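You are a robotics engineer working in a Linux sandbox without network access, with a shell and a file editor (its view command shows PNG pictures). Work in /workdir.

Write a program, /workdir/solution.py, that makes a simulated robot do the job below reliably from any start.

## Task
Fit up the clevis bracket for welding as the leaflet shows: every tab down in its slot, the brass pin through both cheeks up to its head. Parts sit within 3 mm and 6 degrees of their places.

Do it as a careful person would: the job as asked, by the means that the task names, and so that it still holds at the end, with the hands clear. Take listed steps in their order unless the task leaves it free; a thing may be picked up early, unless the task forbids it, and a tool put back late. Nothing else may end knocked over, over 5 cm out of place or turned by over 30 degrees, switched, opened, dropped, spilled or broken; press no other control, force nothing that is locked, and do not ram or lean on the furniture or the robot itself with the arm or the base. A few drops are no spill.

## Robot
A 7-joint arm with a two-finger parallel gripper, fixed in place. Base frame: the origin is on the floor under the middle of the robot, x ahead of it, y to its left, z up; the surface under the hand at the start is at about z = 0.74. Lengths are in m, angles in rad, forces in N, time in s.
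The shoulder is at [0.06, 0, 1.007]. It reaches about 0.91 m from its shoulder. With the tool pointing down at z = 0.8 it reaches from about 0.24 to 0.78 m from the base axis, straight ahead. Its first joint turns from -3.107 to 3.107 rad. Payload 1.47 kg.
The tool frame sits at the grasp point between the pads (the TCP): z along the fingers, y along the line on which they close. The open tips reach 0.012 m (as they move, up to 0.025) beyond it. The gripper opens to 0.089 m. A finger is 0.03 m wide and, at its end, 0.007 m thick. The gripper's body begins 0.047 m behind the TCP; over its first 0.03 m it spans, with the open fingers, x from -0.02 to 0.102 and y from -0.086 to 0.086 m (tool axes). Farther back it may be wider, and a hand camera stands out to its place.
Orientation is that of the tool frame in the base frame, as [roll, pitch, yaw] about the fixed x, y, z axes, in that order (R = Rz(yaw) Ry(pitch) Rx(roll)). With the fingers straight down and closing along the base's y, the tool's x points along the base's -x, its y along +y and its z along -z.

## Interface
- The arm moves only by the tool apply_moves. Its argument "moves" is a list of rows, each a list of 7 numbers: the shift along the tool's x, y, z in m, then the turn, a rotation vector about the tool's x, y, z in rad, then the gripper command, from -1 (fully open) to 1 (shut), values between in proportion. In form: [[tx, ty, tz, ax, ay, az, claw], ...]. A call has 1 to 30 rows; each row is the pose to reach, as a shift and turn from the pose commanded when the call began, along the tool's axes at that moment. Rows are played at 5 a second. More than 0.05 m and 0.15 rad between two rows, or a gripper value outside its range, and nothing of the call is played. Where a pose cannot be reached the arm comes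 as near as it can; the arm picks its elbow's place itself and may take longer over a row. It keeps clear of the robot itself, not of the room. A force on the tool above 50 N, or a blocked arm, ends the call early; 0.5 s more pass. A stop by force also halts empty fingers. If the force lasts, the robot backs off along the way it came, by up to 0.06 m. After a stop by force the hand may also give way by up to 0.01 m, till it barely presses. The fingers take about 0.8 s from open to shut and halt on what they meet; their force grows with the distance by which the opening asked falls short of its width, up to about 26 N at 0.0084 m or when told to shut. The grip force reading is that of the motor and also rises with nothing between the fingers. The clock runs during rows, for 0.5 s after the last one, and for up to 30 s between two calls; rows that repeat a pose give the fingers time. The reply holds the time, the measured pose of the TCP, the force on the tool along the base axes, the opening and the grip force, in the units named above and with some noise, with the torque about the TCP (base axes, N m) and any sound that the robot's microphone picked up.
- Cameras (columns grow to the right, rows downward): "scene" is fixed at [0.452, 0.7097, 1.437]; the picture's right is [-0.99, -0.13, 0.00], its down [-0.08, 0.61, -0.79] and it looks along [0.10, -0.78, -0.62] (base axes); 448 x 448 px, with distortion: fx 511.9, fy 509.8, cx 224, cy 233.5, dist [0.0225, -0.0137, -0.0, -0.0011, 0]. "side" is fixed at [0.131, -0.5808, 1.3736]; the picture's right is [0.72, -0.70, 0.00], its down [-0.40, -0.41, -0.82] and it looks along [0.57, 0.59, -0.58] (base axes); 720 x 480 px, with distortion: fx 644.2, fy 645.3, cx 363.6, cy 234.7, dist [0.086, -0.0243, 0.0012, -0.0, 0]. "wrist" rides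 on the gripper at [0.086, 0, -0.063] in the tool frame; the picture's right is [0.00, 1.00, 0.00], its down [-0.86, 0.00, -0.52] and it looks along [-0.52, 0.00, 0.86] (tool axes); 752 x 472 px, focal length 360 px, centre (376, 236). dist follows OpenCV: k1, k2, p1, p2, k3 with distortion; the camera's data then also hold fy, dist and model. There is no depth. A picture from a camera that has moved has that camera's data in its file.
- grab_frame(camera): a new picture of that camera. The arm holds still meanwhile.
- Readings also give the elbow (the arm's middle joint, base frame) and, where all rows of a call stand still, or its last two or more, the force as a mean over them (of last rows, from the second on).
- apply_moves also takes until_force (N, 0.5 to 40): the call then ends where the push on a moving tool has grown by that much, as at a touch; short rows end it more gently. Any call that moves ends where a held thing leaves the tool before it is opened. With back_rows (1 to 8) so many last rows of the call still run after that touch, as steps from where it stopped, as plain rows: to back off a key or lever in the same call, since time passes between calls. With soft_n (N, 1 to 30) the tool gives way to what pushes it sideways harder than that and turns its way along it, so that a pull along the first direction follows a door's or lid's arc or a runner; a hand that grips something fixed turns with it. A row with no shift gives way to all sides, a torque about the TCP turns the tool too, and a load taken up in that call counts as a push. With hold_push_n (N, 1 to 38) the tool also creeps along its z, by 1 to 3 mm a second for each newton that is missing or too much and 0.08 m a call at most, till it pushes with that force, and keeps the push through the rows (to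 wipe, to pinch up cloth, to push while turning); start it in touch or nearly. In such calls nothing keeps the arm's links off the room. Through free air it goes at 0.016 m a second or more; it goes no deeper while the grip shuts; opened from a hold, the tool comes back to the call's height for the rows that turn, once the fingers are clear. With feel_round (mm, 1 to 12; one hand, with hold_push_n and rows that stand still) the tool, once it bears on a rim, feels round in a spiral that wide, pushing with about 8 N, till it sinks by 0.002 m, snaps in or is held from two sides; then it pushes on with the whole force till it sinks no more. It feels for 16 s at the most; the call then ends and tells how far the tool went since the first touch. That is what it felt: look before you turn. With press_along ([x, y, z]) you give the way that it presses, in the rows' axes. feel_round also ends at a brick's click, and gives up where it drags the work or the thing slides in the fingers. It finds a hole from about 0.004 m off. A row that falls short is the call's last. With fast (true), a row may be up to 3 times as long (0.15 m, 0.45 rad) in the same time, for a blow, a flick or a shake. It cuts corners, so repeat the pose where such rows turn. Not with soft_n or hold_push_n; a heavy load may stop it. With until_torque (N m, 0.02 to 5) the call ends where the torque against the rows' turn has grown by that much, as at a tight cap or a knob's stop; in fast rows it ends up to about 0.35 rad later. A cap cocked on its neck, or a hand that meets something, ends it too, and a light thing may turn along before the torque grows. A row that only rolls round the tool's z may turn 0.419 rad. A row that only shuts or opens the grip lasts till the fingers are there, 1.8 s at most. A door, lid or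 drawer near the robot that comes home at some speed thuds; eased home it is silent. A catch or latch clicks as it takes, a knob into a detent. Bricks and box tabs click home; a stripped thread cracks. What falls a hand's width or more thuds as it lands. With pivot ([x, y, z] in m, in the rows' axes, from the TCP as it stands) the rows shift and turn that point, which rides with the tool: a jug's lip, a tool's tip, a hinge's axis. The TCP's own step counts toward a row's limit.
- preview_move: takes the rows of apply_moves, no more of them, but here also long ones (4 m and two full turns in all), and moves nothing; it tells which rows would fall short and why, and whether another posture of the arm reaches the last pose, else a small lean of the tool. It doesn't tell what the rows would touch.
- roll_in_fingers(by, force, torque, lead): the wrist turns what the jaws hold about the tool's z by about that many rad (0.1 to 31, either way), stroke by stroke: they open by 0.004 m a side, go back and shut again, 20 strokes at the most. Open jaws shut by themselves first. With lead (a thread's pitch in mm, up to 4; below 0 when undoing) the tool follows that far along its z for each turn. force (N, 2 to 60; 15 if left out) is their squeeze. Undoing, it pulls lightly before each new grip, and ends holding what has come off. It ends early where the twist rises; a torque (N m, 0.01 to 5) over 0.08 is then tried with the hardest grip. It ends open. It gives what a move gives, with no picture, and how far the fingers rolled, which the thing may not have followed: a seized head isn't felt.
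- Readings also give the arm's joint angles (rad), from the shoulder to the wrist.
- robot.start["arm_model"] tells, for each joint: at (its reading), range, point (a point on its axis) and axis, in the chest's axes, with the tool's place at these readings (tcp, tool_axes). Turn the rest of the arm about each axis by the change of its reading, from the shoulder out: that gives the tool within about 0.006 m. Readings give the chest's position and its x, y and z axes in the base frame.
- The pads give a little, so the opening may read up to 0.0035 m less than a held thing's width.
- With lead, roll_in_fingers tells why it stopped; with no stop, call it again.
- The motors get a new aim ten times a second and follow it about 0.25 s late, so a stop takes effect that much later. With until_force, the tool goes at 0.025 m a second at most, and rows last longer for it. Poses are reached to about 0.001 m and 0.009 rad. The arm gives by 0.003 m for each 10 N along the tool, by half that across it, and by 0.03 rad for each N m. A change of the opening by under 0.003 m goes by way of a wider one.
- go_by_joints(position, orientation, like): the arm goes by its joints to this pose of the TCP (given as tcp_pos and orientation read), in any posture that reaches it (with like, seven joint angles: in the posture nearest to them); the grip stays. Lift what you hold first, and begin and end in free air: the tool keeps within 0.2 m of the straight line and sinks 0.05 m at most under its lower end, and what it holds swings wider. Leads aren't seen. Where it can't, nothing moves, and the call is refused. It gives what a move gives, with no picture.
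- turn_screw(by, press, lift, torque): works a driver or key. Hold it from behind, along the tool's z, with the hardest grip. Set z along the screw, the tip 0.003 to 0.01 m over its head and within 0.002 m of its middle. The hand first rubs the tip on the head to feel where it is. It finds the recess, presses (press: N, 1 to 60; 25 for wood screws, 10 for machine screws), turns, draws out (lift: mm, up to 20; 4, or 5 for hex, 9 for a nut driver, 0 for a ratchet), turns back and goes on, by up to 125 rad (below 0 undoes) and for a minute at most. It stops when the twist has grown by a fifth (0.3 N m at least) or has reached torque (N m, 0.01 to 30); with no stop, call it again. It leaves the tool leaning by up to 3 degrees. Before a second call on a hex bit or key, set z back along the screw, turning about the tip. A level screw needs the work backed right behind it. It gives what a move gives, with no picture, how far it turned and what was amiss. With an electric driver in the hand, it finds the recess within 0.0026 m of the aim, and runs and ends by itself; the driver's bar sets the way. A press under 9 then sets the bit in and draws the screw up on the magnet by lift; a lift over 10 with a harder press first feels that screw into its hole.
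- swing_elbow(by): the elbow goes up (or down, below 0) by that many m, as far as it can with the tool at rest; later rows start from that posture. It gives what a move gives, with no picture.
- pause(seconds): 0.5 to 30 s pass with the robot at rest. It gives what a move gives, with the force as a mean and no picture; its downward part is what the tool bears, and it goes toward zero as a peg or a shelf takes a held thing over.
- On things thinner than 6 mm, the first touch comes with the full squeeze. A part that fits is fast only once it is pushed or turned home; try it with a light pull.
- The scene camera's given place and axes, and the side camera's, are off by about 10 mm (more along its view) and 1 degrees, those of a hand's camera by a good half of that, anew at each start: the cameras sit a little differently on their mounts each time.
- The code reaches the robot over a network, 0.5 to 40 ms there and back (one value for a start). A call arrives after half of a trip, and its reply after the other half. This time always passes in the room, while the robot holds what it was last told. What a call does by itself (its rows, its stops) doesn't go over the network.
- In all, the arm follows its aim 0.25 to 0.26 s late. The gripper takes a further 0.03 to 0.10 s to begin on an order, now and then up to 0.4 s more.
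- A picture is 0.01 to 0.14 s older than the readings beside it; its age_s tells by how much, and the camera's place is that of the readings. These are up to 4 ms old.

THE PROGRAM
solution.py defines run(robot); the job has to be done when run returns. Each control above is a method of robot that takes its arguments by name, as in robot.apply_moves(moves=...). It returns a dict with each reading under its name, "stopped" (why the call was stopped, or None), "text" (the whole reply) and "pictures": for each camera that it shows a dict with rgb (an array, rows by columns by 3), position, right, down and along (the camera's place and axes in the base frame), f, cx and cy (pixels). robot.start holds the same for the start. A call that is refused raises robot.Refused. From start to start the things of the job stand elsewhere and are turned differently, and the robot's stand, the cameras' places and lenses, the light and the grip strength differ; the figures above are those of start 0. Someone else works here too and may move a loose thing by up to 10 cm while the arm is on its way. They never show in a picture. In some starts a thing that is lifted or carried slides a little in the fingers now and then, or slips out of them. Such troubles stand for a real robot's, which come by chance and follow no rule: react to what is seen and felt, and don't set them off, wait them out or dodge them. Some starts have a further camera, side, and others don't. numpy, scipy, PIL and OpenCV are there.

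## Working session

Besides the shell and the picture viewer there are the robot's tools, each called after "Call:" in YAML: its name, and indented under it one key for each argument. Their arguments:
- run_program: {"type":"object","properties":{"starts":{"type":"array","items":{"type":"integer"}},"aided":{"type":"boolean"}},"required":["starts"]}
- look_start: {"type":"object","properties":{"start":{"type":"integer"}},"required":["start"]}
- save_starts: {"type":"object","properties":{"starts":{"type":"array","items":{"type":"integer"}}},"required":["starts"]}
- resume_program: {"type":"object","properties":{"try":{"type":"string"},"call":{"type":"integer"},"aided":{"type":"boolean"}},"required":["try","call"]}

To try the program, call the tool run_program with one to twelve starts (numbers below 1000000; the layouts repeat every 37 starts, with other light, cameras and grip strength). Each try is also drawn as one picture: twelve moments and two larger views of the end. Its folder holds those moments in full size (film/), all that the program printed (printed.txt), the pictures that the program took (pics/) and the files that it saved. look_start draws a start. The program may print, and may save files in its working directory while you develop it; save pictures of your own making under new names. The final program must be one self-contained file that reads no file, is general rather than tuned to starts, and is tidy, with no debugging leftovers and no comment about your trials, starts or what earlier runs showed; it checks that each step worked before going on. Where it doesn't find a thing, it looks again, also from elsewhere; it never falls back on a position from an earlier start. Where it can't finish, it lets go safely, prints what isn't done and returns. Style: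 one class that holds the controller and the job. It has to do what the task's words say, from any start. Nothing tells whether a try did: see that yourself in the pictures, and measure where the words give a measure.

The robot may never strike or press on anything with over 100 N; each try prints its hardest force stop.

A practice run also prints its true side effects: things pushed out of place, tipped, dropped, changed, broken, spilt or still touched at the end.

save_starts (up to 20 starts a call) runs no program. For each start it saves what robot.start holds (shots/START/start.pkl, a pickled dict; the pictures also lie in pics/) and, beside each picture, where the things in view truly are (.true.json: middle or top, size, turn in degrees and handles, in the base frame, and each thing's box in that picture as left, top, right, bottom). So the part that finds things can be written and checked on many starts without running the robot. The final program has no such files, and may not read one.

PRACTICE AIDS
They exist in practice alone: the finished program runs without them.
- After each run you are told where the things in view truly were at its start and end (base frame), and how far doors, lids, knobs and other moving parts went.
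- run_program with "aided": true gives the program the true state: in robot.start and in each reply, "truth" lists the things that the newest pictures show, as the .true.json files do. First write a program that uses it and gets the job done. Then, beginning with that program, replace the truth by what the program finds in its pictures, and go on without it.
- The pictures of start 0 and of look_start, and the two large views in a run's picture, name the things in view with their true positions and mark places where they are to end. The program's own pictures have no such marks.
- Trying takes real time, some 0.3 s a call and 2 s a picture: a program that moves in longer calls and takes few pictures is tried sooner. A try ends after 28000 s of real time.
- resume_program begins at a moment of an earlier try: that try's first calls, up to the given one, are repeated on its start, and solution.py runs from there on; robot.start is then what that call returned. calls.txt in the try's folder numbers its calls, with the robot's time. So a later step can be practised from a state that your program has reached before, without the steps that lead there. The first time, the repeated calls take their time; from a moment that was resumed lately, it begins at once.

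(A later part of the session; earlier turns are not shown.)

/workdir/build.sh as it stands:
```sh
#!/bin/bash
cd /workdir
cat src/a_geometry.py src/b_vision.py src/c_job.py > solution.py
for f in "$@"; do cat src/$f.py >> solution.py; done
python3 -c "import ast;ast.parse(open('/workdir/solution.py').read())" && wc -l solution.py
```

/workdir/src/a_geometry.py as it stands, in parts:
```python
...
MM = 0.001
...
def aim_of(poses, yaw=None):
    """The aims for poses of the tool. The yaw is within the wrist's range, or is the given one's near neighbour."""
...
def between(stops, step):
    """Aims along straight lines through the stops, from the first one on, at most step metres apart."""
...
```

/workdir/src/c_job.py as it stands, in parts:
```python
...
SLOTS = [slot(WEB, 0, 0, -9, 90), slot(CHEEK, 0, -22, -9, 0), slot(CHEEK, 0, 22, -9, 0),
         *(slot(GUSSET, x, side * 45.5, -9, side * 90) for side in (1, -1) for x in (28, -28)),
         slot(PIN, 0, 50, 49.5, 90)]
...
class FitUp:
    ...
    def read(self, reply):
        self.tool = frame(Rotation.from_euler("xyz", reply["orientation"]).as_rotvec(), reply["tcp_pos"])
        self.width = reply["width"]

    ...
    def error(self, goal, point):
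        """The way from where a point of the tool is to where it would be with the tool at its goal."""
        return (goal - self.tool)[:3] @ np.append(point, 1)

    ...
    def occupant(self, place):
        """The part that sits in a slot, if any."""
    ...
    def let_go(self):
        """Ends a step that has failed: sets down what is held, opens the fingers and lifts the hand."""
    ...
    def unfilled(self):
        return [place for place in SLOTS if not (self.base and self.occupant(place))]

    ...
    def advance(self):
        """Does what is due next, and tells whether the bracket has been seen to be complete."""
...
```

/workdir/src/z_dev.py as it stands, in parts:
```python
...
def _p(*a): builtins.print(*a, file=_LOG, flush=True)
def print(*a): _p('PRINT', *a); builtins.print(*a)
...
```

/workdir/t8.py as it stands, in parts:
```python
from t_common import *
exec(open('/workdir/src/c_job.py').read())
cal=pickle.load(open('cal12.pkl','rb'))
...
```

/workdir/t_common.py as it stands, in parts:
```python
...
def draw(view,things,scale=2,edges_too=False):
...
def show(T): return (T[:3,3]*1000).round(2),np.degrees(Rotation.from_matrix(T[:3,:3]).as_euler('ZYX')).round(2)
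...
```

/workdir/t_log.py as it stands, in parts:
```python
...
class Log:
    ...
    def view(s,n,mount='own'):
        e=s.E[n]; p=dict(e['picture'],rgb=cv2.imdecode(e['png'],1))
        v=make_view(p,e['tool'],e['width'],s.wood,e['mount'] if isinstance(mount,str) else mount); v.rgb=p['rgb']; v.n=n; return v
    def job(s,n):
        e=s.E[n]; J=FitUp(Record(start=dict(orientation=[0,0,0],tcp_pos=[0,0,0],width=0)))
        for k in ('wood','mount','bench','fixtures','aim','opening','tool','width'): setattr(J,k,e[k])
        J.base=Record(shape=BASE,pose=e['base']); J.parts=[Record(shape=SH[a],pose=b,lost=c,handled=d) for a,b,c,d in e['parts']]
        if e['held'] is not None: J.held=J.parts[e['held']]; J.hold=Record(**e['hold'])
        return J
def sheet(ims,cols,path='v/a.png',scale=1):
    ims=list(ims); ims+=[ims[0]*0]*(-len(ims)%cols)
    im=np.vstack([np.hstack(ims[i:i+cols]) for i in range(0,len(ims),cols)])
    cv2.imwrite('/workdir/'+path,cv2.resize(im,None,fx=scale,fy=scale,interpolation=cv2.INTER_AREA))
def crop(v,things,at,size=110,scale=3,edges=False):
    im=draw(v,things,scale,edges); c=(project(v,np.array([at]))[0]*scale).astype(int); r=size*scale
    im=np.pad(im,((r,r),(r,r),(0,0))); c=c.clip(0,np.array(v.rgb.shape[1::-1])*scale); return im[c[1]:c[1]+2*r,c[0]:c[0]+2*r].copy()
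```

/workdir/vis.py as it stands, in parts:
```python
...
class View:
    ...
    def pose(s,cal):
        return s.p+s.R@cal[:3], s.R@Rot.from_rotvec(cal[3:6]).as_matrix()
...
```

```bash
cd /workdir && grep -E -B1 'left the tool|SLID True' runs/016_start2/dbg.txt | cut -c1-220; grep -E 'found rel|truth' runs/016_start2/dbg.txt | tail -22 | cut -c1-120;  grep -E 'left the tool' runs/016_start1/dbg.txt | cut -c1-220; awk '/SLID True pic 68/{f=1} f' runs/016_start4/dbg.txt | cut -c1-200 | head -42
```

```text
PLAN gusset pick [ 0.683 -0.119  0.808  3.14  -0.007 -0.002] put [ 0.652  0.097  0.795  4.712 -0.005  0.   ] width 0.006 cost 0.38 0 room 9.0 6.1 cpu 0.0
  c145 t287 n34 [ 0.484  0.109  0.826  4.712 -0.005  0.   ] e[ 167.  -224.5   14.5] w[    5.    -5. -1446.] F[0.9, -0.9, 0.6] q[-0.3  0.2  1.  -0.4] 0.0001 in row 7: the held thing left the tool; the comman
--
PLAN gusset pick [ 0.683 -0.12   0.808  3.135 -0.007  0.001] put [ 0.652  0.098  0.794  4.712 -0.003  0.   ] width 0.006 cost 0.38 0 room 9.0 6.7 cpu 0.0
  c182 t353 n34 [ 0.484  0.11   0.825  4.712 -0.003  0.   ] e[ 127.2 -219.9   15.5] w[    2.    -3. -1291.] F[1.5, -0.4, 1.5] q[ 0.1 -0.   0.9 -0.4] 0.0 in row 10: the held thing left the tool; the comma
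--
  c254 t487 n28 [ 0.484  0.109  0.826  4.712 -0.002  0.   ] e[ 0.4  0.7 -0.4] w[ 2.  0. -2.] F[-0.4, 0.3, 0.4] q[ 0.4 -0.1  0.7 -1.2] 0.006 
   SLID True pic 74 [ -0.5   0.3 -12.6] [0. 0. 0.]
--
PLAN gusset pick [ 0.684 -0.282  0.809  3.137 -0.005  0.004] put [ 0.596  0.001  0.795  1.57  -0.001  0.   ] width 0.006 cost 0.38 0 room 9.0 7.1 cpu 0.0
  c321 t610 n53 [ 0.484 -0.011  0.826  1.57  -0.001  0.   ] e[ 155.  -160.5    0.3] w[  -3.    2. 1387.] F[0.9, 0.9, 0.4] q[-0.5  0.4  1.  -0.3] 0.0001 in row 12: the held thing left the tool; the comma
   found rel [  43.1 -167.5   13.8] [1.4 0.1 0.6] cpu 1.1
      truth [0.671, -0.118, 0.773] 2.0 0 est-true [-0.7 -0.1 -0.3]
      truth [0.484, 0.106, 0.802] 90.0 1 est-true [ 0.1 -0.1 -1.1]
   found rel [28.1 41.8 11.3] [90.1 -0.7  1.2] cpu 1.0
      truth [0.653, 0.094, 0.771] 90.0 0 est-true [-0.5  0.1 -0.9]
   found rel [  51.2 -223.     4.5] [-0.2  0.3 -0. ] cpu 1.2
      truth [0.679, -0.173, 0.765] 0.0 0 est-true [-0.7 -0.8 -1.6]
      truth [0.485, 0.106, 0.788] 90.0 0 est-true [-0.6 -0.4 -0.1]
      truth [0.485, 0.106, 0.801] 90.0 0 est-true [-0.3  0.5 -0.4]
   found rel [-28.   41.5  10.7] [89.9 -0.4  0.1] cpu 1.1
      truth [0.597, 0.094, 0.771] 90.0 0 est-true [-0.6 -0.2 -1.4]
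   found rel [  51.1 -276.9    5. ] [ 0.1 -0.1  0.5] cpu 1.2
      truth [0.679, -0.227, 0.765] 0.0 0 est-true [-0.8 -0.6 -1.2]
      truth [0.484, -0.007, 0.801] -90.0 1 est-true [ 0.1  0.6 -0.4]
   found rel [ 27.7 -42.   11.1] [-90.1   0.4   0.5] cpu 1.6
      truth [0.653, 0.005, 0.771] -90.0 0 est-true [-1.  -0.7 -1. ]
   found rel [  51.1 -330.8    4.9] [-0.3 -0.2  0.3] cpu 1.2
      truth [0.679, -0.281, 0.765] 0.0 0 est-true [-0.8 -0.6 -1.2]
   found rel [  32.5 -282.5   13.9] [-4.8  0.2  0.2] cpu 3.6
      truth [0.66, -0.233, 0.773] -5.0 0 est-true [-0.4 -0.5 -0.2]
   found rel [  32.3 -282.6   14.1] [-4.8  0.1  0.4] cpu 1.2
      truth [0.66, -0.233, 0.773] -5.0 0 est-true [-0.6 -0.6 -0. ]
  c278 t532 n53 [ 0.484  0.039  0.824  1.571 -0.001  0.   ] e[  4.7 188.    0.7] w[ -0.   4. 809.] F[0.7, -0.9, -0.5] q[-0.4  0.2  0.7  1.1] 0.0002 in row 18: the held thing left the tool; the comma
   SLID True pic 68 [-0.5  0.2 -6.8] [0. 0. 0.]
      truth [0.435, -0.053, 0.79] -90.0 3 est-true [ 0.2 -1.8  3.5]
PLAN gusset pick [ 0.435 -0.06   0.825  1.575 -0.002 -0.002] put [ 0.547 -0.048  0.801  1.571 -0.002  0.   ] width 0.006 cost 0.38 0 room 8.8 7.4 cpu 0.0
  c255 t491 n4 [ 0.435 -0.06   0.832  1.571 -0.002  0.   ] e[ 0.3 -0.2  0. ] w[ 0. -2.  4.] F[0.1, -0.8, -0.5] q[-0.5 -0.1  0.7  1.4] 0.0059 
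   SLID False pic 69 [-0.  0.  0.] [0. 0. 0.]
      truth [0.435, -0.054, 0.797] -90.0 3 est-true [ 0.3 -1.8  3.8]
  c257 t494 n11 [ 0.547 -0.06   0.832  1.571 -0.002  0.   ] e[0.5 0.2 0.3] w[ 0. -2.  4.] F[0.0, 0.2, -0.8] q[-0.6  0.2  0.8  1.3] 0.0059 
  c258 t495 n3 [ 0.547 -0.048  0.813  1.571 -0.002  0.   ] e[ 0.5 -1.1  0.2] w[-4. -2.  4.] F[0.2, -2.8, 1.0] q[-0.6  0.3  0.7  1.3] 0.0059 until_force=8 
  c259 t496 n2 [ 0.546 -0.047  0.813  1.571 -0.002  0.   ] e[ 0.8 -2.1  0.4] w[-4. -4.  2.] F[0.0, -2.6, 1.7] q[-0.6  0.3  0.7  1.3] 0.0059 
  c260 t497 n2 [ 0.546 -0.046  0.813  1.571 -0.002  0.   ] e[ 1.2 -3.   0.5] w[-6. -6. -0.] F[1.7, -3.3, 1.8] q[-0.6  0.3  0.7  1.3] 0.0059 
  c261 t498 n2 [ 0.545 -0.045  0.813  1.571 -0.002  0.   ] e[ 1.5 -3.8  0.8] w[-7. -6. -2.] F[1.1, -5.0, 1.5] q[-0.6  0.3  0.7  1.3] 0.0059 
  c262 t499 n2 [ 0.545 -0.045  0.796  1.571 -0.002  0.   ] e[ 1.6 -4.  17.3] w[-6. -6. -0.] F[-1.3, 0.1, 0.1] q[-0.6  0.3  0.7  1.3] 0.0059 until_force=10 in row 2: the force on the tool changed by as
  c263 t516 n4 [ 0.547 -0.049  0.813  1.571 -0.002  0.   ] e[-3.  -3.3 -8.5] w[ -7. -32.  -5.] F[7.0, -1.0, 5.5] q[-0.5  0.3  0.6  1.3] 0.0059 hold_push_n=12 feel_round=4  the tool went since the firs
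  c264 t517 n1 [ 0.544 -0.053  0.813  1.566  0.005 -0.032] e[-1.3  0.3 -4.6] w[1. 4. 2.] F[6.7, 0.2, -0.7] q[-0.5  0.3  0.7  1.3] 0.0062 until_force=30 
  c265 t519 n3 [ 0.547 -0.06   0.837  1.566  0.005 -0.032] e[-5.7 -0.1 -6.1] w[ 0. 24.  2.] F[0.6, -0.7, 0.0] q[-0.6  0.2  0.7  1.3] 0.0059 until_force=30 
   INSERT False foot [ -5.5 -12.5  29.5]
PLAN gusset pick [ 0.541 -0.061  0.83   1.568  0.005 -0.008] put [ 0.547 -0.048  0.801  1.571 -0.002  0.   ] width 0.006 cost 0.38 0 room 8.8 7.4 cpu 0.0
  c266 t522 n11 [ 0.435 -0.06   0.832  1.571 -0.002  0.   ] e[ 0.2 -0.1  2. ] w[ 0. 27. -2.] F[-0.3, 0.4, -0.1] q[-0.6 -0.1  0.7  1.5] 0.0059 
   SLID True pic 70 [-0.2 -0.1  1.8] [-0. -0. -0.]
      truth [0.434, -0.053, 0.8] -90.0 0 est-true [ 0.3 -2.5  4.6]
PLAN gusset pick [ 0.435 -0.061  0.834  1.569 -0.002  0.027] put [ 0.547 -0.049  0.799  1.571 -0.002 -0.   ] width 0.006 cost 0.38 0 room 8.8 7.6 cpu 0.0
  c268 t523 n4 [ 0.435 -0.061  0.83   1.571 -0.002 -0.   ] e[-0.9 -0.   2.3] w[ 0. 27. -2.] F[0.4, -0.6, 0.2] q[-0.6 -0.1  0.7  1.5] 0.0059 
   SLID False pic 71 [-0. -0.  0.] [-0.  0.  0.]
      truth [0.433, -0.053, 0.799] -90.0 1 est-true [ 0.3 -2.6  4. ]
  c270 t526 n11 [ 0.547 -0.061  0.83   1.571 -0.002 -0.   ] e[-0.5 -0.1 -0.8] w[-1. 25. -1.] F[0.3, -1.1, -0.3] q[-0.6  0.2  0.8  1.3] 0.0059 
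  c271 t528 n3 [ 0.547 -0.049  0.811  1.571 -0.002 -0.   ] e[-0.6 -2.1  1.8] w[-6. 25. -3.] F[-0.7, -3.6, 3.4] q[-0.5  0.2  0.8  1.3] 0.0059 until_force=8 
  c272 t529 n2 [ 0.548 -0.047  0.81   1.571 -0.002 -0.   ] e[ 0.  -4.   2.5] w[-9. 25. -5.] F[-1.8, -5.6, 5.3] q[-0.5  0.2  0.8  1.3] 0.0059 
  c273 t530 n2 [ 0.548 -0.045  0.809  1.571 -0.002 -0.   ] e[ 0.4 -5.4  3.5] w[-10.  23.  -7.] F[-1.6, -7.2, 4.4] q[-0.5  0.2  0.7  1.3] 0.0059 
  c274 t531 n2 [ 0.548 -0.043  0.808  1.571 -0.002 -0.   ] e[ 0.5 -6.3  4.1] w[-11.  21.  -7.] F[-1.5, -8.2, 7.9] q[-0.5  0.2  0.7  1.3] 0.0059 
  c275 t532 n2 [ 0.548 -0.043  0.791  1.571 -0.002 -0.   ] e[ 0.9 -6.5 20.8] w[-5. 20. -9.] F[-1.7, -0.4, 2.1] q[-0.5  0.3  0.7  1.3] 0.0059 until_force=10 in row 2: the force on the tool changed by a
  c276 t550 n4 [ 0.549 -0.05   0.812  1.571 -0.002 -0.   ] e[-0.5 -2.6 -9.3] w[-4. 11.  6.] F[-0.7, 0.0, 7.7] q[-0.5  0.3  0.7  1.3] 0.0059 hold_push_n=12 feel_round=4  the tool went since the first t
  c277 t550 n1 [ 0.548 -0.052  0.811  1.577  0.002  0.011] e[-0.9  0.2 -4.8] w[-5. -0.  1.] F[3.5, -0.2, -1.3] q[-0.5  0.3  0.7  1.3] 0.0059 until_force=30 
  c278 t552 n3 [ 0.548 -0.06   0.835  1.577  0.002  0.011] e[-3.1 -0.5 -4.4] w[-5.  8. -1.] F[1.0, -0.2, -0.8] q[-0.5  0.2  0.8  1.3] 0.0059 until_force=30 
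   INSERT False foot [ -2.6 -12.7  31.3]
PLAN gusset pick [ 0.545 -0.061  0.83   1.576  0.007  0.019] put [ 0.547 -0.049  0.799  1.571 -0.002 -0.   ] width 0.006 cost 0.38 0 room 8.8 7.6 cpu 0.0
  c279 t555 n11 [ 0.435 -0.061  0.83   1.571 -0.002 -0.   ] e[-3.1 -0.8 -4. ] w[-2. 13. -3.] F[0.3, 0.0, -0.4] q[-0.6 -0.1  0.7  1.5] 0.0059 
   SLID False pic 72 [0. 0. 0.] [-0.  0.  0.]
      truth [0.432, -0.055, 0.794] -90.0 0 est-true [-0.5 -1.5  2.7]
  c281 t558 n11 [ 0.547 -0.061  0.83   1.571 -0.002 -0.   ] e[-2.8 -0.7 -5.3] w[-0.  8. -1.] F[-0.4, 0.1, -0.7] q[-0.5  0.2  0.8  1.3] 0.0059 
  c282 t560 n3 [ 0.547 -0.049  0.811  1.571 -0.002 -0.   ] e[-2.5 -2.7  0.2] w[ 1.  5. -1.] F[0.7, 0.8, 0.5] q[-0.5  0.2  0.7  1.3] 0.0059 until_force=8 in row 3: the force on the tool changed by as m
  c283 t561 n3 [ 0.547 -0.061  0.83   1.571 -0.002 -0.   ] e[-0.9 -1.6  0.8] w[-1.  8. -1.] F[0.4, 0.5, 0.2] q[-0.5  0.2  0.8  1.3] 0.0059 until_force=30 
   INSERT False foot [ -1.1 -13.7  31.7]
```

```bash
cd /workdir && awk '/slipped/{f=1} f' runs/016_start1/dbg.txt | grep -v '^  c[0-9]' | cut -c1-170 | head -48; cat > t29.py <<'EOF'
from t_log import *
L=Log(sys.argv[1]); ims=[]
for n in map(int,sys.argv[3:]):
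    v=L.view(n); J=L.job(n); K=L.job(min(n+int(sys.argv[2]),max(L.E)))
    P=J.held or min([p for p in K.parts if p.pose is not None],key=lambda p:norm((p.pose-J.tool)[:2,3]))
    im=draw(v,[P],1); cv2.putText(im,str(n),(10,30),0,1,(0,255,255),2); ims.append(im)
sheet(ims,3,scale=.66)
EOF
```

```text
PRINT Setback: the gusset slipped out of the fingers.
FIND gusset lost=True c282
      fit gusset 0.85 [479.5 168.4 742.2] [ -3.1  86.8 -50.7] from first 1.0mm views [70, 71, 72, 73]
      fit gusset 0.90 [479.6 168.6 741.9] [-13.1  88.5 -40.7] from first 0.8mm views [74, 75, 76]
   found rel [-144.5   68.5  -15.6] [-13.1  88.5 -40.7] cpu 4.1
      truth [0.481, 0.165, 0.743] -54.0 90 est-true [-0.8  0.3 -1.1]
FIND gusset lost=False c298
      fit gusset 0.89 [479.7 168.4 741.8] [-63.7  88.4  10.3] from first 0.6mm views [77, 78, 79]
   found rel [-144.4   68.3  -15.7] [-63.8  88.4  10.3] cpu 1.5
      truth [0.481, 0.165, 0.743] -54.0 90 est-true [-0.7  0.1 -1.2]
PLAN gusset pick [ 0.476  0.171  0.763  2.209 -0.005  0.028] put [ 0.45   0.147  0.764  3.505 -0.     0.   ] width 0.043 cost 1.00 25 room 2.6 4.3 cpu 0.7
   presence gusset 0.85 [80]
   PICKED [ 0.3  0.  -1.1] [-0.   0.   0.3]
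PLAN gusset pick [ 0.475  0.171  0.782  2.213 -0.     0.029] put [0.451 0.147 0.765 3.505 0.005 0.   ] width 0.043 cost 1.00 25 room 6.0 5.3 cpu 0.0
   SLID False pic 81 [0. 0. 0.] [-0.  0.  0.]
      truth [0.458, 0.15, 0.78] 20.0 91 est-true [-1.3 -0.3 -1. ]
   INSERT True foot [ 0.9  0.7 -0.4]
FIND gusset lost=False c321
      fit gusset 0.80 [454.7 151.1 742.1] [ 46.8  88.  -27.7] from first 0.7mm views [82, 83, 84]
   found rel [-169.4   51.   -15.4] [ 46.8  88.  -27.7] cpu 1.1
      truth [0.459, 0.15, 0.743] 19.0 90 est-true [-1.   0.7 -0.8]
FIND gusset lost=False c331
      fit gusset 0.87 [454.7 151.2 742.1] [ 49.8  88.3 -30.7] from first 0.1mm views [85, 86, 87]
   found rel [-169.4   51.1  -15.4] [ 49.7  88.3 -30.7] cpu 1.3
      truth [0.459, 0.15, 0.743] 19.0 90 est-true [-1.   0.7 -0.8]
PLAN gusset pick [0.46  0.144 0.764 5.076 1.108 0.034] put [ 0.475  0.155  0.769  3.505 -0.436  0.   ] width 0.036 cost 1.45 10 room 2.1 3.6 cpu 0.8
   presence gusset 0.82 [88]
   PICKED [-0.6  0.  -2.4] [-0.   0.   0.1]
PLAN gusset pick [0.46  0.141 0.782 5.086 1.107 0.042] put [ 0.476  0.155  0.771  3.505 -0.435  0.   ] width 0.036 cost 1.45 10 room 6.0 6.0 cpu 0.0
   SLID False pic 89 [0. 0. 0.] [-0.  0. -0.]
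      truth [0.455, 0.148, 0.797] -70.0 1 est-true [-0.3  0.2 -0.3]
   INSERT True foot [-0.2  0.5 -0.1]
FIND gusset lost=False c357
      fit gusset 0.93 [454.1 151.1 759.3] [-69.6   0.3   0.7] from first 0.5mm views [90, 91, 92]
   found rel [-170.    51.     1.8] [-69.6   0.3   0.7] cpu 1.3
      truth [0.456, 0.148, 0.761] -70.0 0 est-true [-0.9  0.2 -0.2]
FIND gusset lost=False c367
      fit gusset 0.91 [454.  151.1 759.4] [-69.5   0.1   0.6] from first 0.1mm views [93, 94, 95]
   found rel [-170.1   51.1    1.9] [-69.5   0.1   0.6] cpu 1.5
      truth [0.456, 0.148, 0.761] -70.0 0 est-true [-0.9  0.3 -0.2]
PLAN gusset pick [0.457 0.144 0.785 5.071 0.01  0.002] put [ 0.596  0.052  0.795  4.713 -0.     0.   ] width 0.006 cost 0.38 0 room 9.0 6.3 cpu 0.8
   presence gusset 0.94 [96]
   PICKED [1.  0.  1.7] [-0.   0.  -0.2]
PLAN gusset pick [0.457 0.146 0.805 5.072 0.007 0.001] put [ 0.596  0.053  0.793  4.713 -0.003  0.   ] width 0.006 cost 0.38 0 room 9.0 5.2 cpu 0.0
   SLID False pic 97 [0. 0. 0.] [0. 0. 0.]
      truth [0.484, 0.044, 0.803] -90.0 1 est-true [ 0.2 -0.2 -1. ]
   INSERT True foot [ 0.6 -0.4 -0.5]
FIND gusset lost=False c394
```

```bash
cd /workdir && cat > ed.py <<'EOF'
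def sub(path,*pairs):
    path='/workdir/src/'+path+'.py'; s=open(path).read()
    for a,b in pairs:
        assert s.count(a)==1,(a,s.count(a)); s=s.replace(a,b)
    open(path,'w').write(s)
EOF
python3 - <<'EOF'
from ed import sub
sub('a_geometry',("(17, 36)), 21,","(17, 36)), 26,"),("(10, 14)], 22,","(10, 14)], 27,"),("(-10, 10, 9), (0, 4, 8)):","(-10, 10, 9), (0, 4, 8, 12)):"))
sub('c_job',
("""            astray = norm(reached[3:] - self.aim[3:]) > 0.04 or "hold_push_n" in options
            short = astray or reply["stopped"] or norm(reached[:3] - self.aim[:3]) > 0.008
""","""            astray = norm(reached[3:] - self.aim[3:]) > (0.08 if options else 0.04)
            short = astray or reply["stopped"] or "hold_push_n" in options or norm(reached[:3] - self.aim[:3]) > 0.008
"""),
("""        load, vias = np.zeros((0, 3)), [None]
""","""        here = aim_of(self.tool, self.aim[3])
        self.aim = np.where(np.abs(here - self.aim) > np.repeat((0.003, 0.009), 3), here, self.aim)
        load, vias = np.zeros((0, 3)), [None]
"""),
("push = dict(way=-Z, depth=0.012, beyond=0.005, lead=0.019 * Z + 0.012 * outward, force=10)","push = dict(way=-Z, depth=0.014, beyond=0.005, lead=0.017 * Z + 0.012 * outward, force=10)"),
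("way=-Z, depth=0.006, beyond=0.005, lead=0.03 * Z, force=4, cost=cost)","way=-Z, depth=0.022, beyond=0.008, lead=0.012 * Z, force=4, cost=cost)"),
("""            if self.error(goal, foot) @ target.way < 3 * MM:
""","""            if target.cost > 0 or self.error(goal, foot) @ target.way < 5 * MM:
"""),
("""        faults, setbacks = (RuntimeError, self.robot.Refused), 0
        for _ in range(30):
            try:
                if self.advance():
                    break
            except faults as fault:
                print(f"Setback: {fault}.")
                with suppress(*faults):
                    self.let_go()
                setbacks += 1
                if setbacks == 12:
                    break
""","""        faults, tries = (RuntimeError, self.robot.Refused), Counter()
        while max(tries.values(), default=0) < 15:
            tries[len(self.unfilled())] += 1
            try:
                if self.advance():
                    break
            except faults as fault:
                print(f"Setback: {fault}.")
                with suppress(*faults):
                    self.let_go()
"""))
sub('a_geometry',("from contextlib import suppress\n","from collections import Counter\nfrom contextlib import suppress\n"),("from itertools import permutations, product","from itertools import product"))
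sub('z_dev',("LIMIT = 3","LIMIT = 9"))
EOF
grep -n permutations src/*.py; ./build.sh z_dev && python3 t8.py 0 17 18 | grep -v rows | cut -c1-170
```

```text
1199 solution.py
0 (array([574.39,   0.64, 757.39]), array([-0.19,  0.  ,  0.  ])) identify 15.3 [False, False, False, False, False, False, False, False]
[(array([-0.073, -0.104, -0.02 ]), array([ 0.074,  0.096, -0.009])), (array([-0.053,  0.136, -0.02 ]), array([ 0.054,  0.321, -0.009])), (array([ 0.022, -0.367, -0.02 ]),
[-0.00063632 -0.00438897]
web 0.88 pick [0.574 0.179 0.783 4.717 0.008 0.017] put [ 0.574  0.001  0.788  4.709 -0.     0.   ] cost 0.0 0 room 8.8 7.8
cheek 0.71 pick [ 0.575  0.236  0.817  3.14  -0.013  0.   ] put [ 0.574 -0.021  0.823  3.138 -0.     0.   ] cost 0.0 0 room 9.0 9.0
cheek 0.9 pick [ 0.575  0.294  0.816  3.135 -0.001  0.   ] put [ 0.574  0.023  0.823  3.138 -0.     0.   ] cost 0.0 0 room 9.0 4.0
gusset 1.1 pick [ 0.633 -0.168  0.782  3.147 -0.014  0.005] put [ 0.603  0.049  0.789  4.709 -0.     0.   ] cost 0.38 0 room 7.9 5.1
gusset 1.28 pick [ 0.63  -0.222  0.782  3.144 -0.011 -0.001] put [ 0.547  0.047  0.789  4.709 -0.     0.   ] cost 0.25 0 room 4.5 4.0
gusset 1.38 pick [ 0.633 -0.276  0.782  0.013  0.003 -0.031] put [ 0.602 -0.048  0.789  4.709 -0.     0.   ] cost 0.38 0 room 7.3 5.1
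gusset 1.26 pick [ 0.632 -0.33   0.782  3.163  0.005  0.03 ] put [ 0.546 -0.048  0.789  1.567 -0.     0.   ] cost 0.38 0 room 7.4 5.1
pin 0.03 pick [ 0.529 -0.257  0.777  4.711  0.003  0.   ] put [ 0.574 -0.044  0.819  4.709 -0.     0.   ] cost 0.0 0 room 4.0 3.4
17 (array([675.32, 100.39, 757.35]), array([-0.23,  0.  ,  0.  ])) identify 16.8 [False, False, False, False, False, False, False, False]
[(array([-0.077, -0.109, -0.02 ]), array([ 0.073,  0.093, -0.009])), (array([-0.057,  0.138, -0.02 ]), array([ 0.053,  0.318, -0.009])), (array([ 0.018, -0.364, -0.02 ]),
[-0.00156565 -0.00539119]
web 0.83 pick [0.675 0.279 0.782 4.704 0.008 0.009] put [ 0.675  0.1    0.788  4.708 -0.     0.   ] cost 0.0 0 room 7.7 7.8
cheek 0.88 pick [ 0.675  0.335  0.817  3.14  -0.002 -0.   ] put [ 0.675  0.078  0.823  3.138 -0.     0.   ] cost 0.0 0 room 9.0 9.0
cheek 0.95 pick [0.671 0.393 0.816 3.14  0.118 0.003] put [0.671 0.122 0.823 3.138 0.12  0.   ] cost 0.0 0 room 9.0 4.0
gusset 1.12 pick [ 0.734 -0.069  0.783  3.144 -0.014  0.005] put [ 0.704  0.149  0.789  4.708 -0.     0.   ] cost 0.38 0 room 8.6 5.1
gusset 1.19 pick [ 0.734 -0.123  0.782  3.139 -0.025 -0.005] put [ 0.648  0.149  0.789  4.708 -0.     0.   ] cost 0.38 0 room 8.4 5.1
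gusset 1.23 pick [ 0.734 -0.177  0.782  3.153 -0.015  0.013] put [ 0.703  0.052  0.789  1.567 -0.     0.   ] cost 0.38 0 room 8.3 5.1
gusset 1.25 pick [ 0.734 -0.231  0.783  3.149  0.023  0.004] put [0.647 0.053 0.79  1.567 0.04  0.   ] cost 0.38 0 room 9.0 4.3
pin 0.03 pick [ 0.63  -0.158  0.778  4.707 -0.004 -0.   ] put [ 0.675  0.056  0.819  4.708 -0.     0.   ] cost 0.0 0 room 5.7 3.4
18 (array([624.84, -51.12, 757.21]), array([0.04, 0.  , 0.  ])) identify 13.9 [False, False, False, False, False, False, False, False]
[(array([-0.076, -0.105, -0.02 ]), array([ 0.074,  0.095, -0.009])), (array([-0.056,  0.137, -0.02 ]), array([ 0.054,  0.32 , -0.009])), (array([ 0.019, -0.348, -0.02 ]),
[-0.00108881 -0.00262845]
web 0.91 pick [0.625 0.128 0.782 4.703 0.003 0.018] put [ 0.625 -0.051  0.788  1.571 -0.     0.   ] cost 0.0 0 room 7.6 7.8
cheek 0.67 pick [0.625 0.184 0.817 3.147 0.001 0.002] put [ 0.625 -0.073  0.823  3.142 -0.     0.   ] cost 0.0 0 room 9.0 9.0
cheek 0.61 pick [ 0.624  0.242  0.816  3.155  0.008 -0.008] put [ 0.625 -0.029  0.823  3.142 -0.     0.   ] cost 0.0 0 room 9.0 4.0
gusset 0.95 pick [ 0.684 -0.22   0.783  3.145 -0.006  0.004] put [ 0.653 -0.003  0.789  4.713 -0.     0.   ] cost 0.38 0 room 9.0 5.1
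gusset 1.21 pick [ 0.683 -0.274  0.783  3.147  0.006  0.009] put [ 0.597 -0.003  0.789  4.713 -0.     0.   ] cost 0.38 0 room 9.0 5.1
gusset 1.07 pick [ 0.684 -0.328  0.783  3.151 -0.013  0.005] put [ 0.653 -0.1    0.789  1.571 -0.     0.   ] cost 0.38 0 room 8.9 5.1
gusset 3.89 pick [ 0.672 -0.382  0.784  3.154  0.063  0.004] put [ 0.451 -0.249  0.781  2.575  0.08   0.   ] cost 0.12 10 room 9.0 9.0
pin 0.02 pick [ 0.58  -0.31   0.778  4.721  0.002  0.   ] put [ 0.625 -0.096  0.819  4.713 -0.     0.   ] cost 0.0 0 room 5.2 3.4
```

```bash
cd /workdir && cat > src/x_drop.py <<'EOF'


class Test(Dev):
    LIMIT = 16; armed = False; dropped = []
    def hook(s, what, part):
        if not hasattr(s, 'rng'): s.rng = np.random.default_rng(int(abs(s.mount[0, 3]) * 1e9))
        if what == 'picked' and not any(part is p for p in s.dropped):
            s.dropped.append(part); s.armed = 'early' if s.rng.random() < 0.7 else 'late'
        if what == 'insert' and s.armed == 'late': s.armed = 'early'
    def follow(s, aims, **k):
        if s.armed == 'early' and s.held and len(aims) > 8 and not k:
            s.armed = False; n = int(s.rng.integers(4, min(len(aims), 24)))
            super().follow(aims[:n])
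            if s.rng.random() < 0.6: super().follow(between([s.aim, s.aim + (0, 0, 0.004, 0, s.rng.normal(0, .1), s.rng.normal(0, .15))], 0.01))
            _p('HOOK drop', s.held.shape.name, ((inv(s.base.pose) @ s.held.pose)[:3, 3] * 1000).round())
            s.opening = s.width + 0.02; super().follow(np.tile(s.aim, (3, 1)))
            s.opening = 0; super().follow(np.tile(s.aim, (3, 1)))
        return super().follow(aims, **k)
EOF
./build.sh z_dev x_drop
```

```text
1217 solution.py
```

Call:
run_program:
  starts: [0,3,7,12]
  aided: true

```text
start 0: the program ran to its end; ended at 691 s after 363 calls; force stops 0; side effects: none; picture: runs/017_start0/film.png
truly, at the start (base frame, m): cheek plate middle [0.575, 0.293, 0.785], turned -90.0 degrees; cheek plate middle [0.575, 0.235, 0.785], turned -90.0 degrees; web plate middle [0.575, 0.179, 0.763], turned -90.0 degrees; gusset middle [0.629, -0.169, 0.765], turned 0.0 degrees; gusset middle [0.629, -0.223, 0.765], turned 0.0 degrees; gusset middle [0.629, -0.277, 0.765], turned 0.0 degrees; gusset middle [0.629, -0.331, 0.765], turned 0.0 degrees; alignment pin middle [0.53, -0.212, 0.766], turned -91.0 degrees; slotted base plate middle [0.575, 0.0, 0.753], turned -90.0 degrees
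truly, at the end (base frame, m): cheek plate middle [0.385, 0.041, 0.772], turned -87.0 degrees; cheek plate middle [0.575, -0.022, 0.791], turned -90.0 degrees; web plate middle [0.575, 0.0, 0.769], turned -90.0 degrees; gusset middle [0.629, -0.169, 0.765], turned 0.0 degrees; gusset middle [0.629, -0.223, 0.765], turned 0.0 degrees; gusset middle [0.629, -0.277, 0.765], turned 0.0 degrees; gusset middle [0.629, -0.331, 0.765], turned 0.0 degrees; alignment pin middle [0.53, -0.212, 0.766], turned -91.0 degrees; slotted base plate middle [0.575, 0.0, 0.753], turned -90.0 degrees
Setback: the web slipped out of the fingers.
Setback: row 1 steps farther than a row can; nothing moved.
Setback: the cheek slipped out of the fingers.
Setback: the hand has no room to handle the cheek.
Setback: the hand has no room to handle the cheek.
Setback: the hand has no room to handle the cheek.
Setback: the hand has no room to handle the cheek.
Setback: the hand has no room to handle the cheek.
Setback: the hand has no room to handle the cheek.
Setback: the hand has no room to handle the cheek.
Setback: the hand has no room to handle the cheek.
Setback: the hand has no room to handle the cheek.
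Setback: the hand has no room to handle the cheek.
Setback: the hand has no room to handle the cheek.
Setback: the hand has no room to handle the cheek.
Setback: the hand has no room to handle the cheek.
Setback: the hand has no room to handle the cheek.
aborted

start 3: the program ran to its end; ended at 1585 s after 870 calls; force stops 0; side effects: none; picture: runs/017_start3/film.png
truly, at the start (base frame, m): cheek plate middle [0.675, 0.343, 0.785], turned -90.0 degrees; cheek plate middle [0.675, 0.285, 0.785], turned -90.0 degrees; web plate middle [0.675, 0.229, 0.763], turned -90.0 degrees; gusset middle [0.729, -0.119, 0.765], turned 0.0 degrees; gusset middle [0.729, -0.173, 0.765], turned 0.0 degrees; gusset middle [0.729, -0.227, 0.765], turned 0.0 degrees; gusset middle [0.729, -0.281, 0.765], turned 0.0 degrees; alignment pin middle [0.63, -0.162, 0.766], turned -91.0 degrees; slotted base plate middle [0.675, 0.05, 0.753], turned -90.0 degrees
truly, at the end (base frame, m): cheek plate middle [0.675, 0.072, 0.791], turned -90.0 degrees; cheek plate middle [0.675, 0.028, 0.791], turned -90.0 degrees; web plate middle [0.675, 0.05, 0.769], turned -90.0 degrees; gusset middle [0.703, 0.095, 0.771], turned 90.0 degrees; gusset middle [0.647, 0.095, 0.771], turned 90.0 degrees; gusset middle [0.703, 0.005, 0.771], turned -90.0 degrees; gusset middle [0.655, -0.205, 0.758], turned -6.0 degrees; alignment pin middle [0.63, -0.162, 0.766], turned -99.0 degrees; slotted base plate middle [0.675, 0.05, 0.753], turned -90.0 degrees; leaflet middle [0.922, -0.05, 0.873], turned -83.0 degrees
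Setback: the web slipped out of the fingers.
Setback: row 1 steps farther than a row can; nothing moved.
Setback: the cheek slipped out of the fingers.
Setback: the gusset slipped out of the fingers.
Setback: the gusset slipped out of the fingers.
Setback: the gusset slipped out of the fingers.
Setback: the gusset slipped out of the fingers.
Setback: the hand has no room to handle the gusset.
Setback: the hand has no room to handle the gusset.
Setback: the hand has no room to handle the gusset.
Setback: the hand has no room to handle the gusset.
Setback: the hand has no room to handle the gusset.
Setback: the hand has no room to handle the gusset.
Setback: the hand has no room to handle the gusset.
Setback: the hand has no room to handle the gusset.
Setback: the hand has no room to handle the gusset.
Setback: the hand has no room to handle the gusset.
aborted

start 7: the program ran to its end; ended at 1058 s after 559 calls; force stops 0; side effects: none; picture: runs/017_start7/film.png
truly, at the start (base frame, m): cheek plate middle [0.625, 0.393, 0.785], turned -90.0 degrees; cheek plate middle [0.625, 0.335, 0.785], turned -90.0 degrees; web plate middle [0.625, 0.279, 0.763], turned -90.0 degrees; gusset middle [0.679, -0.069, 0.765], turned 0.0 degrees; gusset middle [0.679, -0.123, 0.765], turned 0.0 degrees; gusset middle [0.679, -0.177, 0.765], turned 0.0 degrees; gusset middle [0.679, -0.231, 0.765], turned 0.0 degrees; alignment pin middle [0.58, -0.112, 0.766], turned -91.0 degrees; slotted base plate middle [0.625, 0.1, 0.753], turned -90.0 degrees
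truly, at the end (base frame, m): cheek plate middle [0.625, 0.122, 0.791], turned -90.0 degrees; cheek plate middle [0.624, 0.077, 0.791], turned -90.0 degrees; web plate middle [0.624, 0.1, 0.769], turned 90.0 degrees; gusset middle [0.653, 0.144, 0.771], turned 90.0 degrees; gusset middle [0.638, -0.067, 0.743], turned 38.0 degrees; gusset middle [0.679, -0.177, 0.765], turned 0.0 degrees; gusset middle [0.679, -0.231, 0.765], turned 0.0 degrees; alignment pin middle [0.58, -0.112, 0.766], turned -79.0 degrees; slotted base plate middle [0.625, 0.1, 0.753], turned -90.0 degrees; leaflet middle [0.86, 0.071, 0.873], turned -98.0 degrees
Setback: the web slipped out of the fingers.
Setback: the cheek slipped out of the fingers.
Setback: the cheek slipped out of the fingers.
Setback: the gusset slipped out of the fingers.
Setback: the gusset slipped out of the fingers.
Setback: the hand has no room to handle the gusset.
Setback: the hand has no room to handle the gusset.
Setback: the hand has no room to handle the gusset.
Setback: the hand has no room to handle the gusset.
Setback: the hand has no room to handle the gusset.
Setback: the hand has no room to handle the gusset.
Setback: the hand has no room to handle the gusset.
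Setback: the hand has no room to handle the gusset.
Setback: the hand has no room to handle the gusset.
Setback: the hand has no room to handle the gusset.
Setback: the hand has no room to handle the gusset.
Setback: the hand has no room to handle the gusset.
aborted

start 12: the program ran to its end; ended at 855 s after 460 calls; force stops 0; side effects: none; picture: runs/017_start12/film.png
truly, at the start (base frame, m): cheek plate middle [0.625, 0.293, 0.785], turned -90.0 degrees; cheek plate middle [0.625, 0.235, 0.785], turned -90.0 degrees; web plate middle [0.625, 0.179, 0.763], turned -90.0 degrees; gusset middle [0.679, -0.169, 0.765], turned 0.0 degrees; gusset middle [0.679, -0.223, 0.765], turned 0.0 degrees; gusset middle [0.679, -0.277, 0.765], turned 0.0 degrees; gusset middle [0.679, -0.331, 0.765], turned 0.0 degrees; alignment pin middle [0.58, -0.212, 0.766], turned -91.0 degrees; slotted base plate middle [0.625, 0.0, 0.753], turned -90.0 degrees
truly, at the end (base frame, m): cheek plate middle [0.626, 0.022, 0.791], turned -90.0 degrees; cheek plate middle [0.625, -0.023, 0.791], turned -90.0 degrees; web plate middle [0.626, 0.0, 0.769], turned 90.0 degrees; gusset middle [0.622, -0.205, 0.743], turned 37.0 degrees; gusset middle [0.679, -0.223, 0.765], turned 0.0 degrees; gusset middle [0.679, -0.277, 0.765], turned 0.0 degrees; gusset middle [0.679, -0.331, 0.765], turned 0.0 degrees; alignment pin middle [0.58, -0.212, 0.766], turned -98.0 degrees; slotted base plate middle [0.625, 0.0, 0.753], turned -90.0 degrees; leaflet middle [0.91, 0.039, 0.873], turned -90.0 degrees
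Setback: the web slipped out of the fingers.
Setback: the cheek slipped out of the fingers.
Setback: the cheek slipped out of the fingers.
Setback: the gusset slipped out of the fingers.
Setback: the hand has no room to handle the gusset.
Setback: the hand has no room to handle the gusset.
Setback: the hand has no room to handle the gusset.
Setback: the hand has no room to handle the gusset.
Setback: the hand has no room to handle the gusset.
Setback: the hand has no room to handle the gusset.
Setback: the hand has no room to handle the gusset.
Setback: the hand has no room to handle the gusset.
Setback: the hand has no room to handle the gusset.
Setback: the hand has no room to handle the gusset.
Setback: the hand has no room to handle the gusset.
Setback: the hand has no room to handle the gusset.
Setback: the hand has no room to handle the gusset.
aborted
```

```bash
cd /workdir && python3 summ.py 017 | sed 's/<Setback: the hand has no room to handle the [a-z]*.> //g' | cut -c1-900; grep -B4 'row 1 steps' runs/017_start0/dbg.txt | cut -c1-230; cat > t30.py <<'EOF'
from t_log import *
ims=[]
for run in sys.argv[1:]:
    L=Log(run); N=max(L.E); J=L.job(N)
    P=[p for p in J.parts if p.handled and not any(J.occupant(s) is p for s in SLOTS)][-1]
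    print(run,N,P.shape.name,show(inv(J.base.pose)@P.pose))
    for n in (N-2,N-1,N): ims.append(crop(L.view(n),[P],P.pose[:3,3],100,2))
sheet(ims,6,scale=.66)
EOF
python3 t30.py 017_start0 017_start3 017_start7 017_start12
```

```text
017_start0 HOOK drop web [-61. 100.  46.] <Setback: the web slipped out of the fingers.> FIND web lost=True c56 SLID pic 31 [-0.4 0.5 -2. ] [ 0. -0. 0.] I HOOK drop cheek [-13. -33.  57.] <Setback: row 1 steps farther than a row can; nothing moved.> [stage c w0.008 c10] SLID pic 41 [ 0.4 -0.6 -19.2] [ 0.2 -0.1 -0. ] [stage c w0.008 c10] SLID pic 42 [ -0.2 -0.2 -10.7] [ 0.1 -0. -0. ] [stage c w0.008 c10] I I HOOK drop cheek [-98.  40.  62.] <Setback: the cheek slipped out of the fingers.> FIND cheek lost=True c209 <aborted> END 691.2 cpu 86.02808 | min presence [(0.89, 'web'), (0.9, 'web')] min fit [(0.18, 'cheek'), (0.31, 'web')] pin rel ['[-185.1   40.8   16.5]']
017_start12 HOOK drop web [-58. 105.  44.] <Setback: the web slipped out of the fingers.> FIND web lost=True c54 I HOOK drop cheek [-87.  57.  64.] <Setback: the cheek slipped out of the fingers.> FIND cheek lost=True c130 [stage c w0.084 c10] [stage c w0.084 c10] I feel I HOOK drop cheek [-97. 113.  56.] <Setback: the cheek slipped out of the fingers.> FIND cheek lost=True c241 I HOOK drop gusset [  -5. -166.   61.] <Setback: the gusset slipped out of the fingers.> FIND gusset lost=True c317 <aborted> END 854.7 cpu 99.17178 | min presence [(0.74, 'cheek'), (0.92, 'web')] min fit [(0.22, 'cheek'), (0.3, 'web')] pin rel ['[  -6.4 -205.1  -15.2]']
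017_start3 HOOK drop web [-61.  97.  48.] <Setback: the web slipped out of the fingers.> FIND web lost=True c57 [stage w w0.041 c25] [stage w w0.041 c25] I [stage w w0.035 c10] [stage w w0.035 c10] I I HOOK drop cheek [-15. -34.  61.] <Setback: row 1 steps farther than a row can; nothing moved.> [stage c w0.008 c10] SLID pic 56 [ 0.1  0.4 -22.2] [ 0.1 0. -0. ] [stage c w0.008 c10] SLID pic 57 [-0.8 0.1 -3.4] [-0. -0.1 0. ] [stage c w0.008 c10] I I HOOK drop cheek [-84.  45.  64.] <Setback: the cheek slipped out of the fingers.> FIND cheek lost=True c283 [stage c w0.084 c25] [stage c w0.084 c25] SLID pic 83 [0. 0.1 1.5] [-0. -0.2 -0.1] [stage c w0.084 c25] I [stage c w0.084 c10] [stage c w0.084 c10] I I HOOK drop gusset [ -91. -155.   63.] <Setback: the gusset slipped out of the fingers.> FIND gusset lost=True c424 [stage g w0.036 c10] [stage g w0.036 c10] I I HOOK drop gusset [-76.  54. 
017_start7 HOOK drop web [-122.   21.   44.] <Setback: the web slipped out of the fingers.> FIND web lost=True c55 SLID pic 31 [ 0.4 0.4 -6.3] [0. 0. 0.] I HOOK drop cheek [-32. 181.  63.] <Setback: the cheek slipped out of the fingers.> FIND cheek lost=True c134 [stage c w0.084 c25] [stage c w0.084 c25] I [stage c w0.084 c10] [stage c w0.084 c10] I feel I HOOK drop cheek [-140.   35.   58.] <Setback: the cheek slipped out of the fingers.> FIND cheek lost=True c277 I HOOK drop gusset [ -75. -153.   57.] <Setback: the gusset slipped out of the fingers.> FIND gusset lost=True c348 SLID pic 105 [ 0.5 0. -6.7] [ 0. 0. -0.] I HOOK drop gusset [  -6. -143.   41.] <Setback: the gusset slipped out of the fingers.> FIND gusset lost=True c426 <aborted> END 1057.5 cpu 115.403 | min presence [(0.75, 'cheek'), (0.83, 'cheek')] min fit [(0.14, 'cheek'), (0.29, 'web')] pin rel ['[   9.7 -167.4  -14.7]'
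HOOK drop cheek [-13. -33.  57.]
  c130 t245 n3 [ 0.561 -0.033  0.855  3.141 -0.     0.   ] e[0.3 0.9 0. ] w[-1. -3.  1.] F[-0.1, 0.7, -0.7] q[ 0.1 -0.   0.8 -0.1] 0.028 
  c131 t247 n3 [ 0.561 -0.033  0.855  3.141 -0.     0.   ] e[0.4 1.  0. ] w[-2. -3.  1.] F[-0.3, -0.4, 1.2] q[ 0.1 -0.   0.8 -0.1] 0.0079 
  c131 t247 n13 [ 0.575 -0.033  0.855  3.141 -0.     0.   ] e[-13.6   1.    0. ] w[-2. -3.  1.] F[-0.3, -0.4, 1.2] q[ 0.1 -0.   0.8 -0.1] 0.0079 
PRINT Setback: row 1 steps farther than a row can; nothing moved.
017_start0 105 cheek (array([-184.96,   40.68,   15.93]), array([   3.17,   61.92, -179.89]))
017_start3 226 gusset (array([ -18.33, -254.44,   -3.12]), array([-20.25, -89.14,  15.75]))
017_start7 156 gusset (array([   9.68, -167.59,  -15.17]), array([38.5 , -0.72, 88.2 ]))
017_start12 130 gusset (array([  -6.6 , -205.05,  -14.68]), array([37.47, -2.45, 88.4 ]))
```

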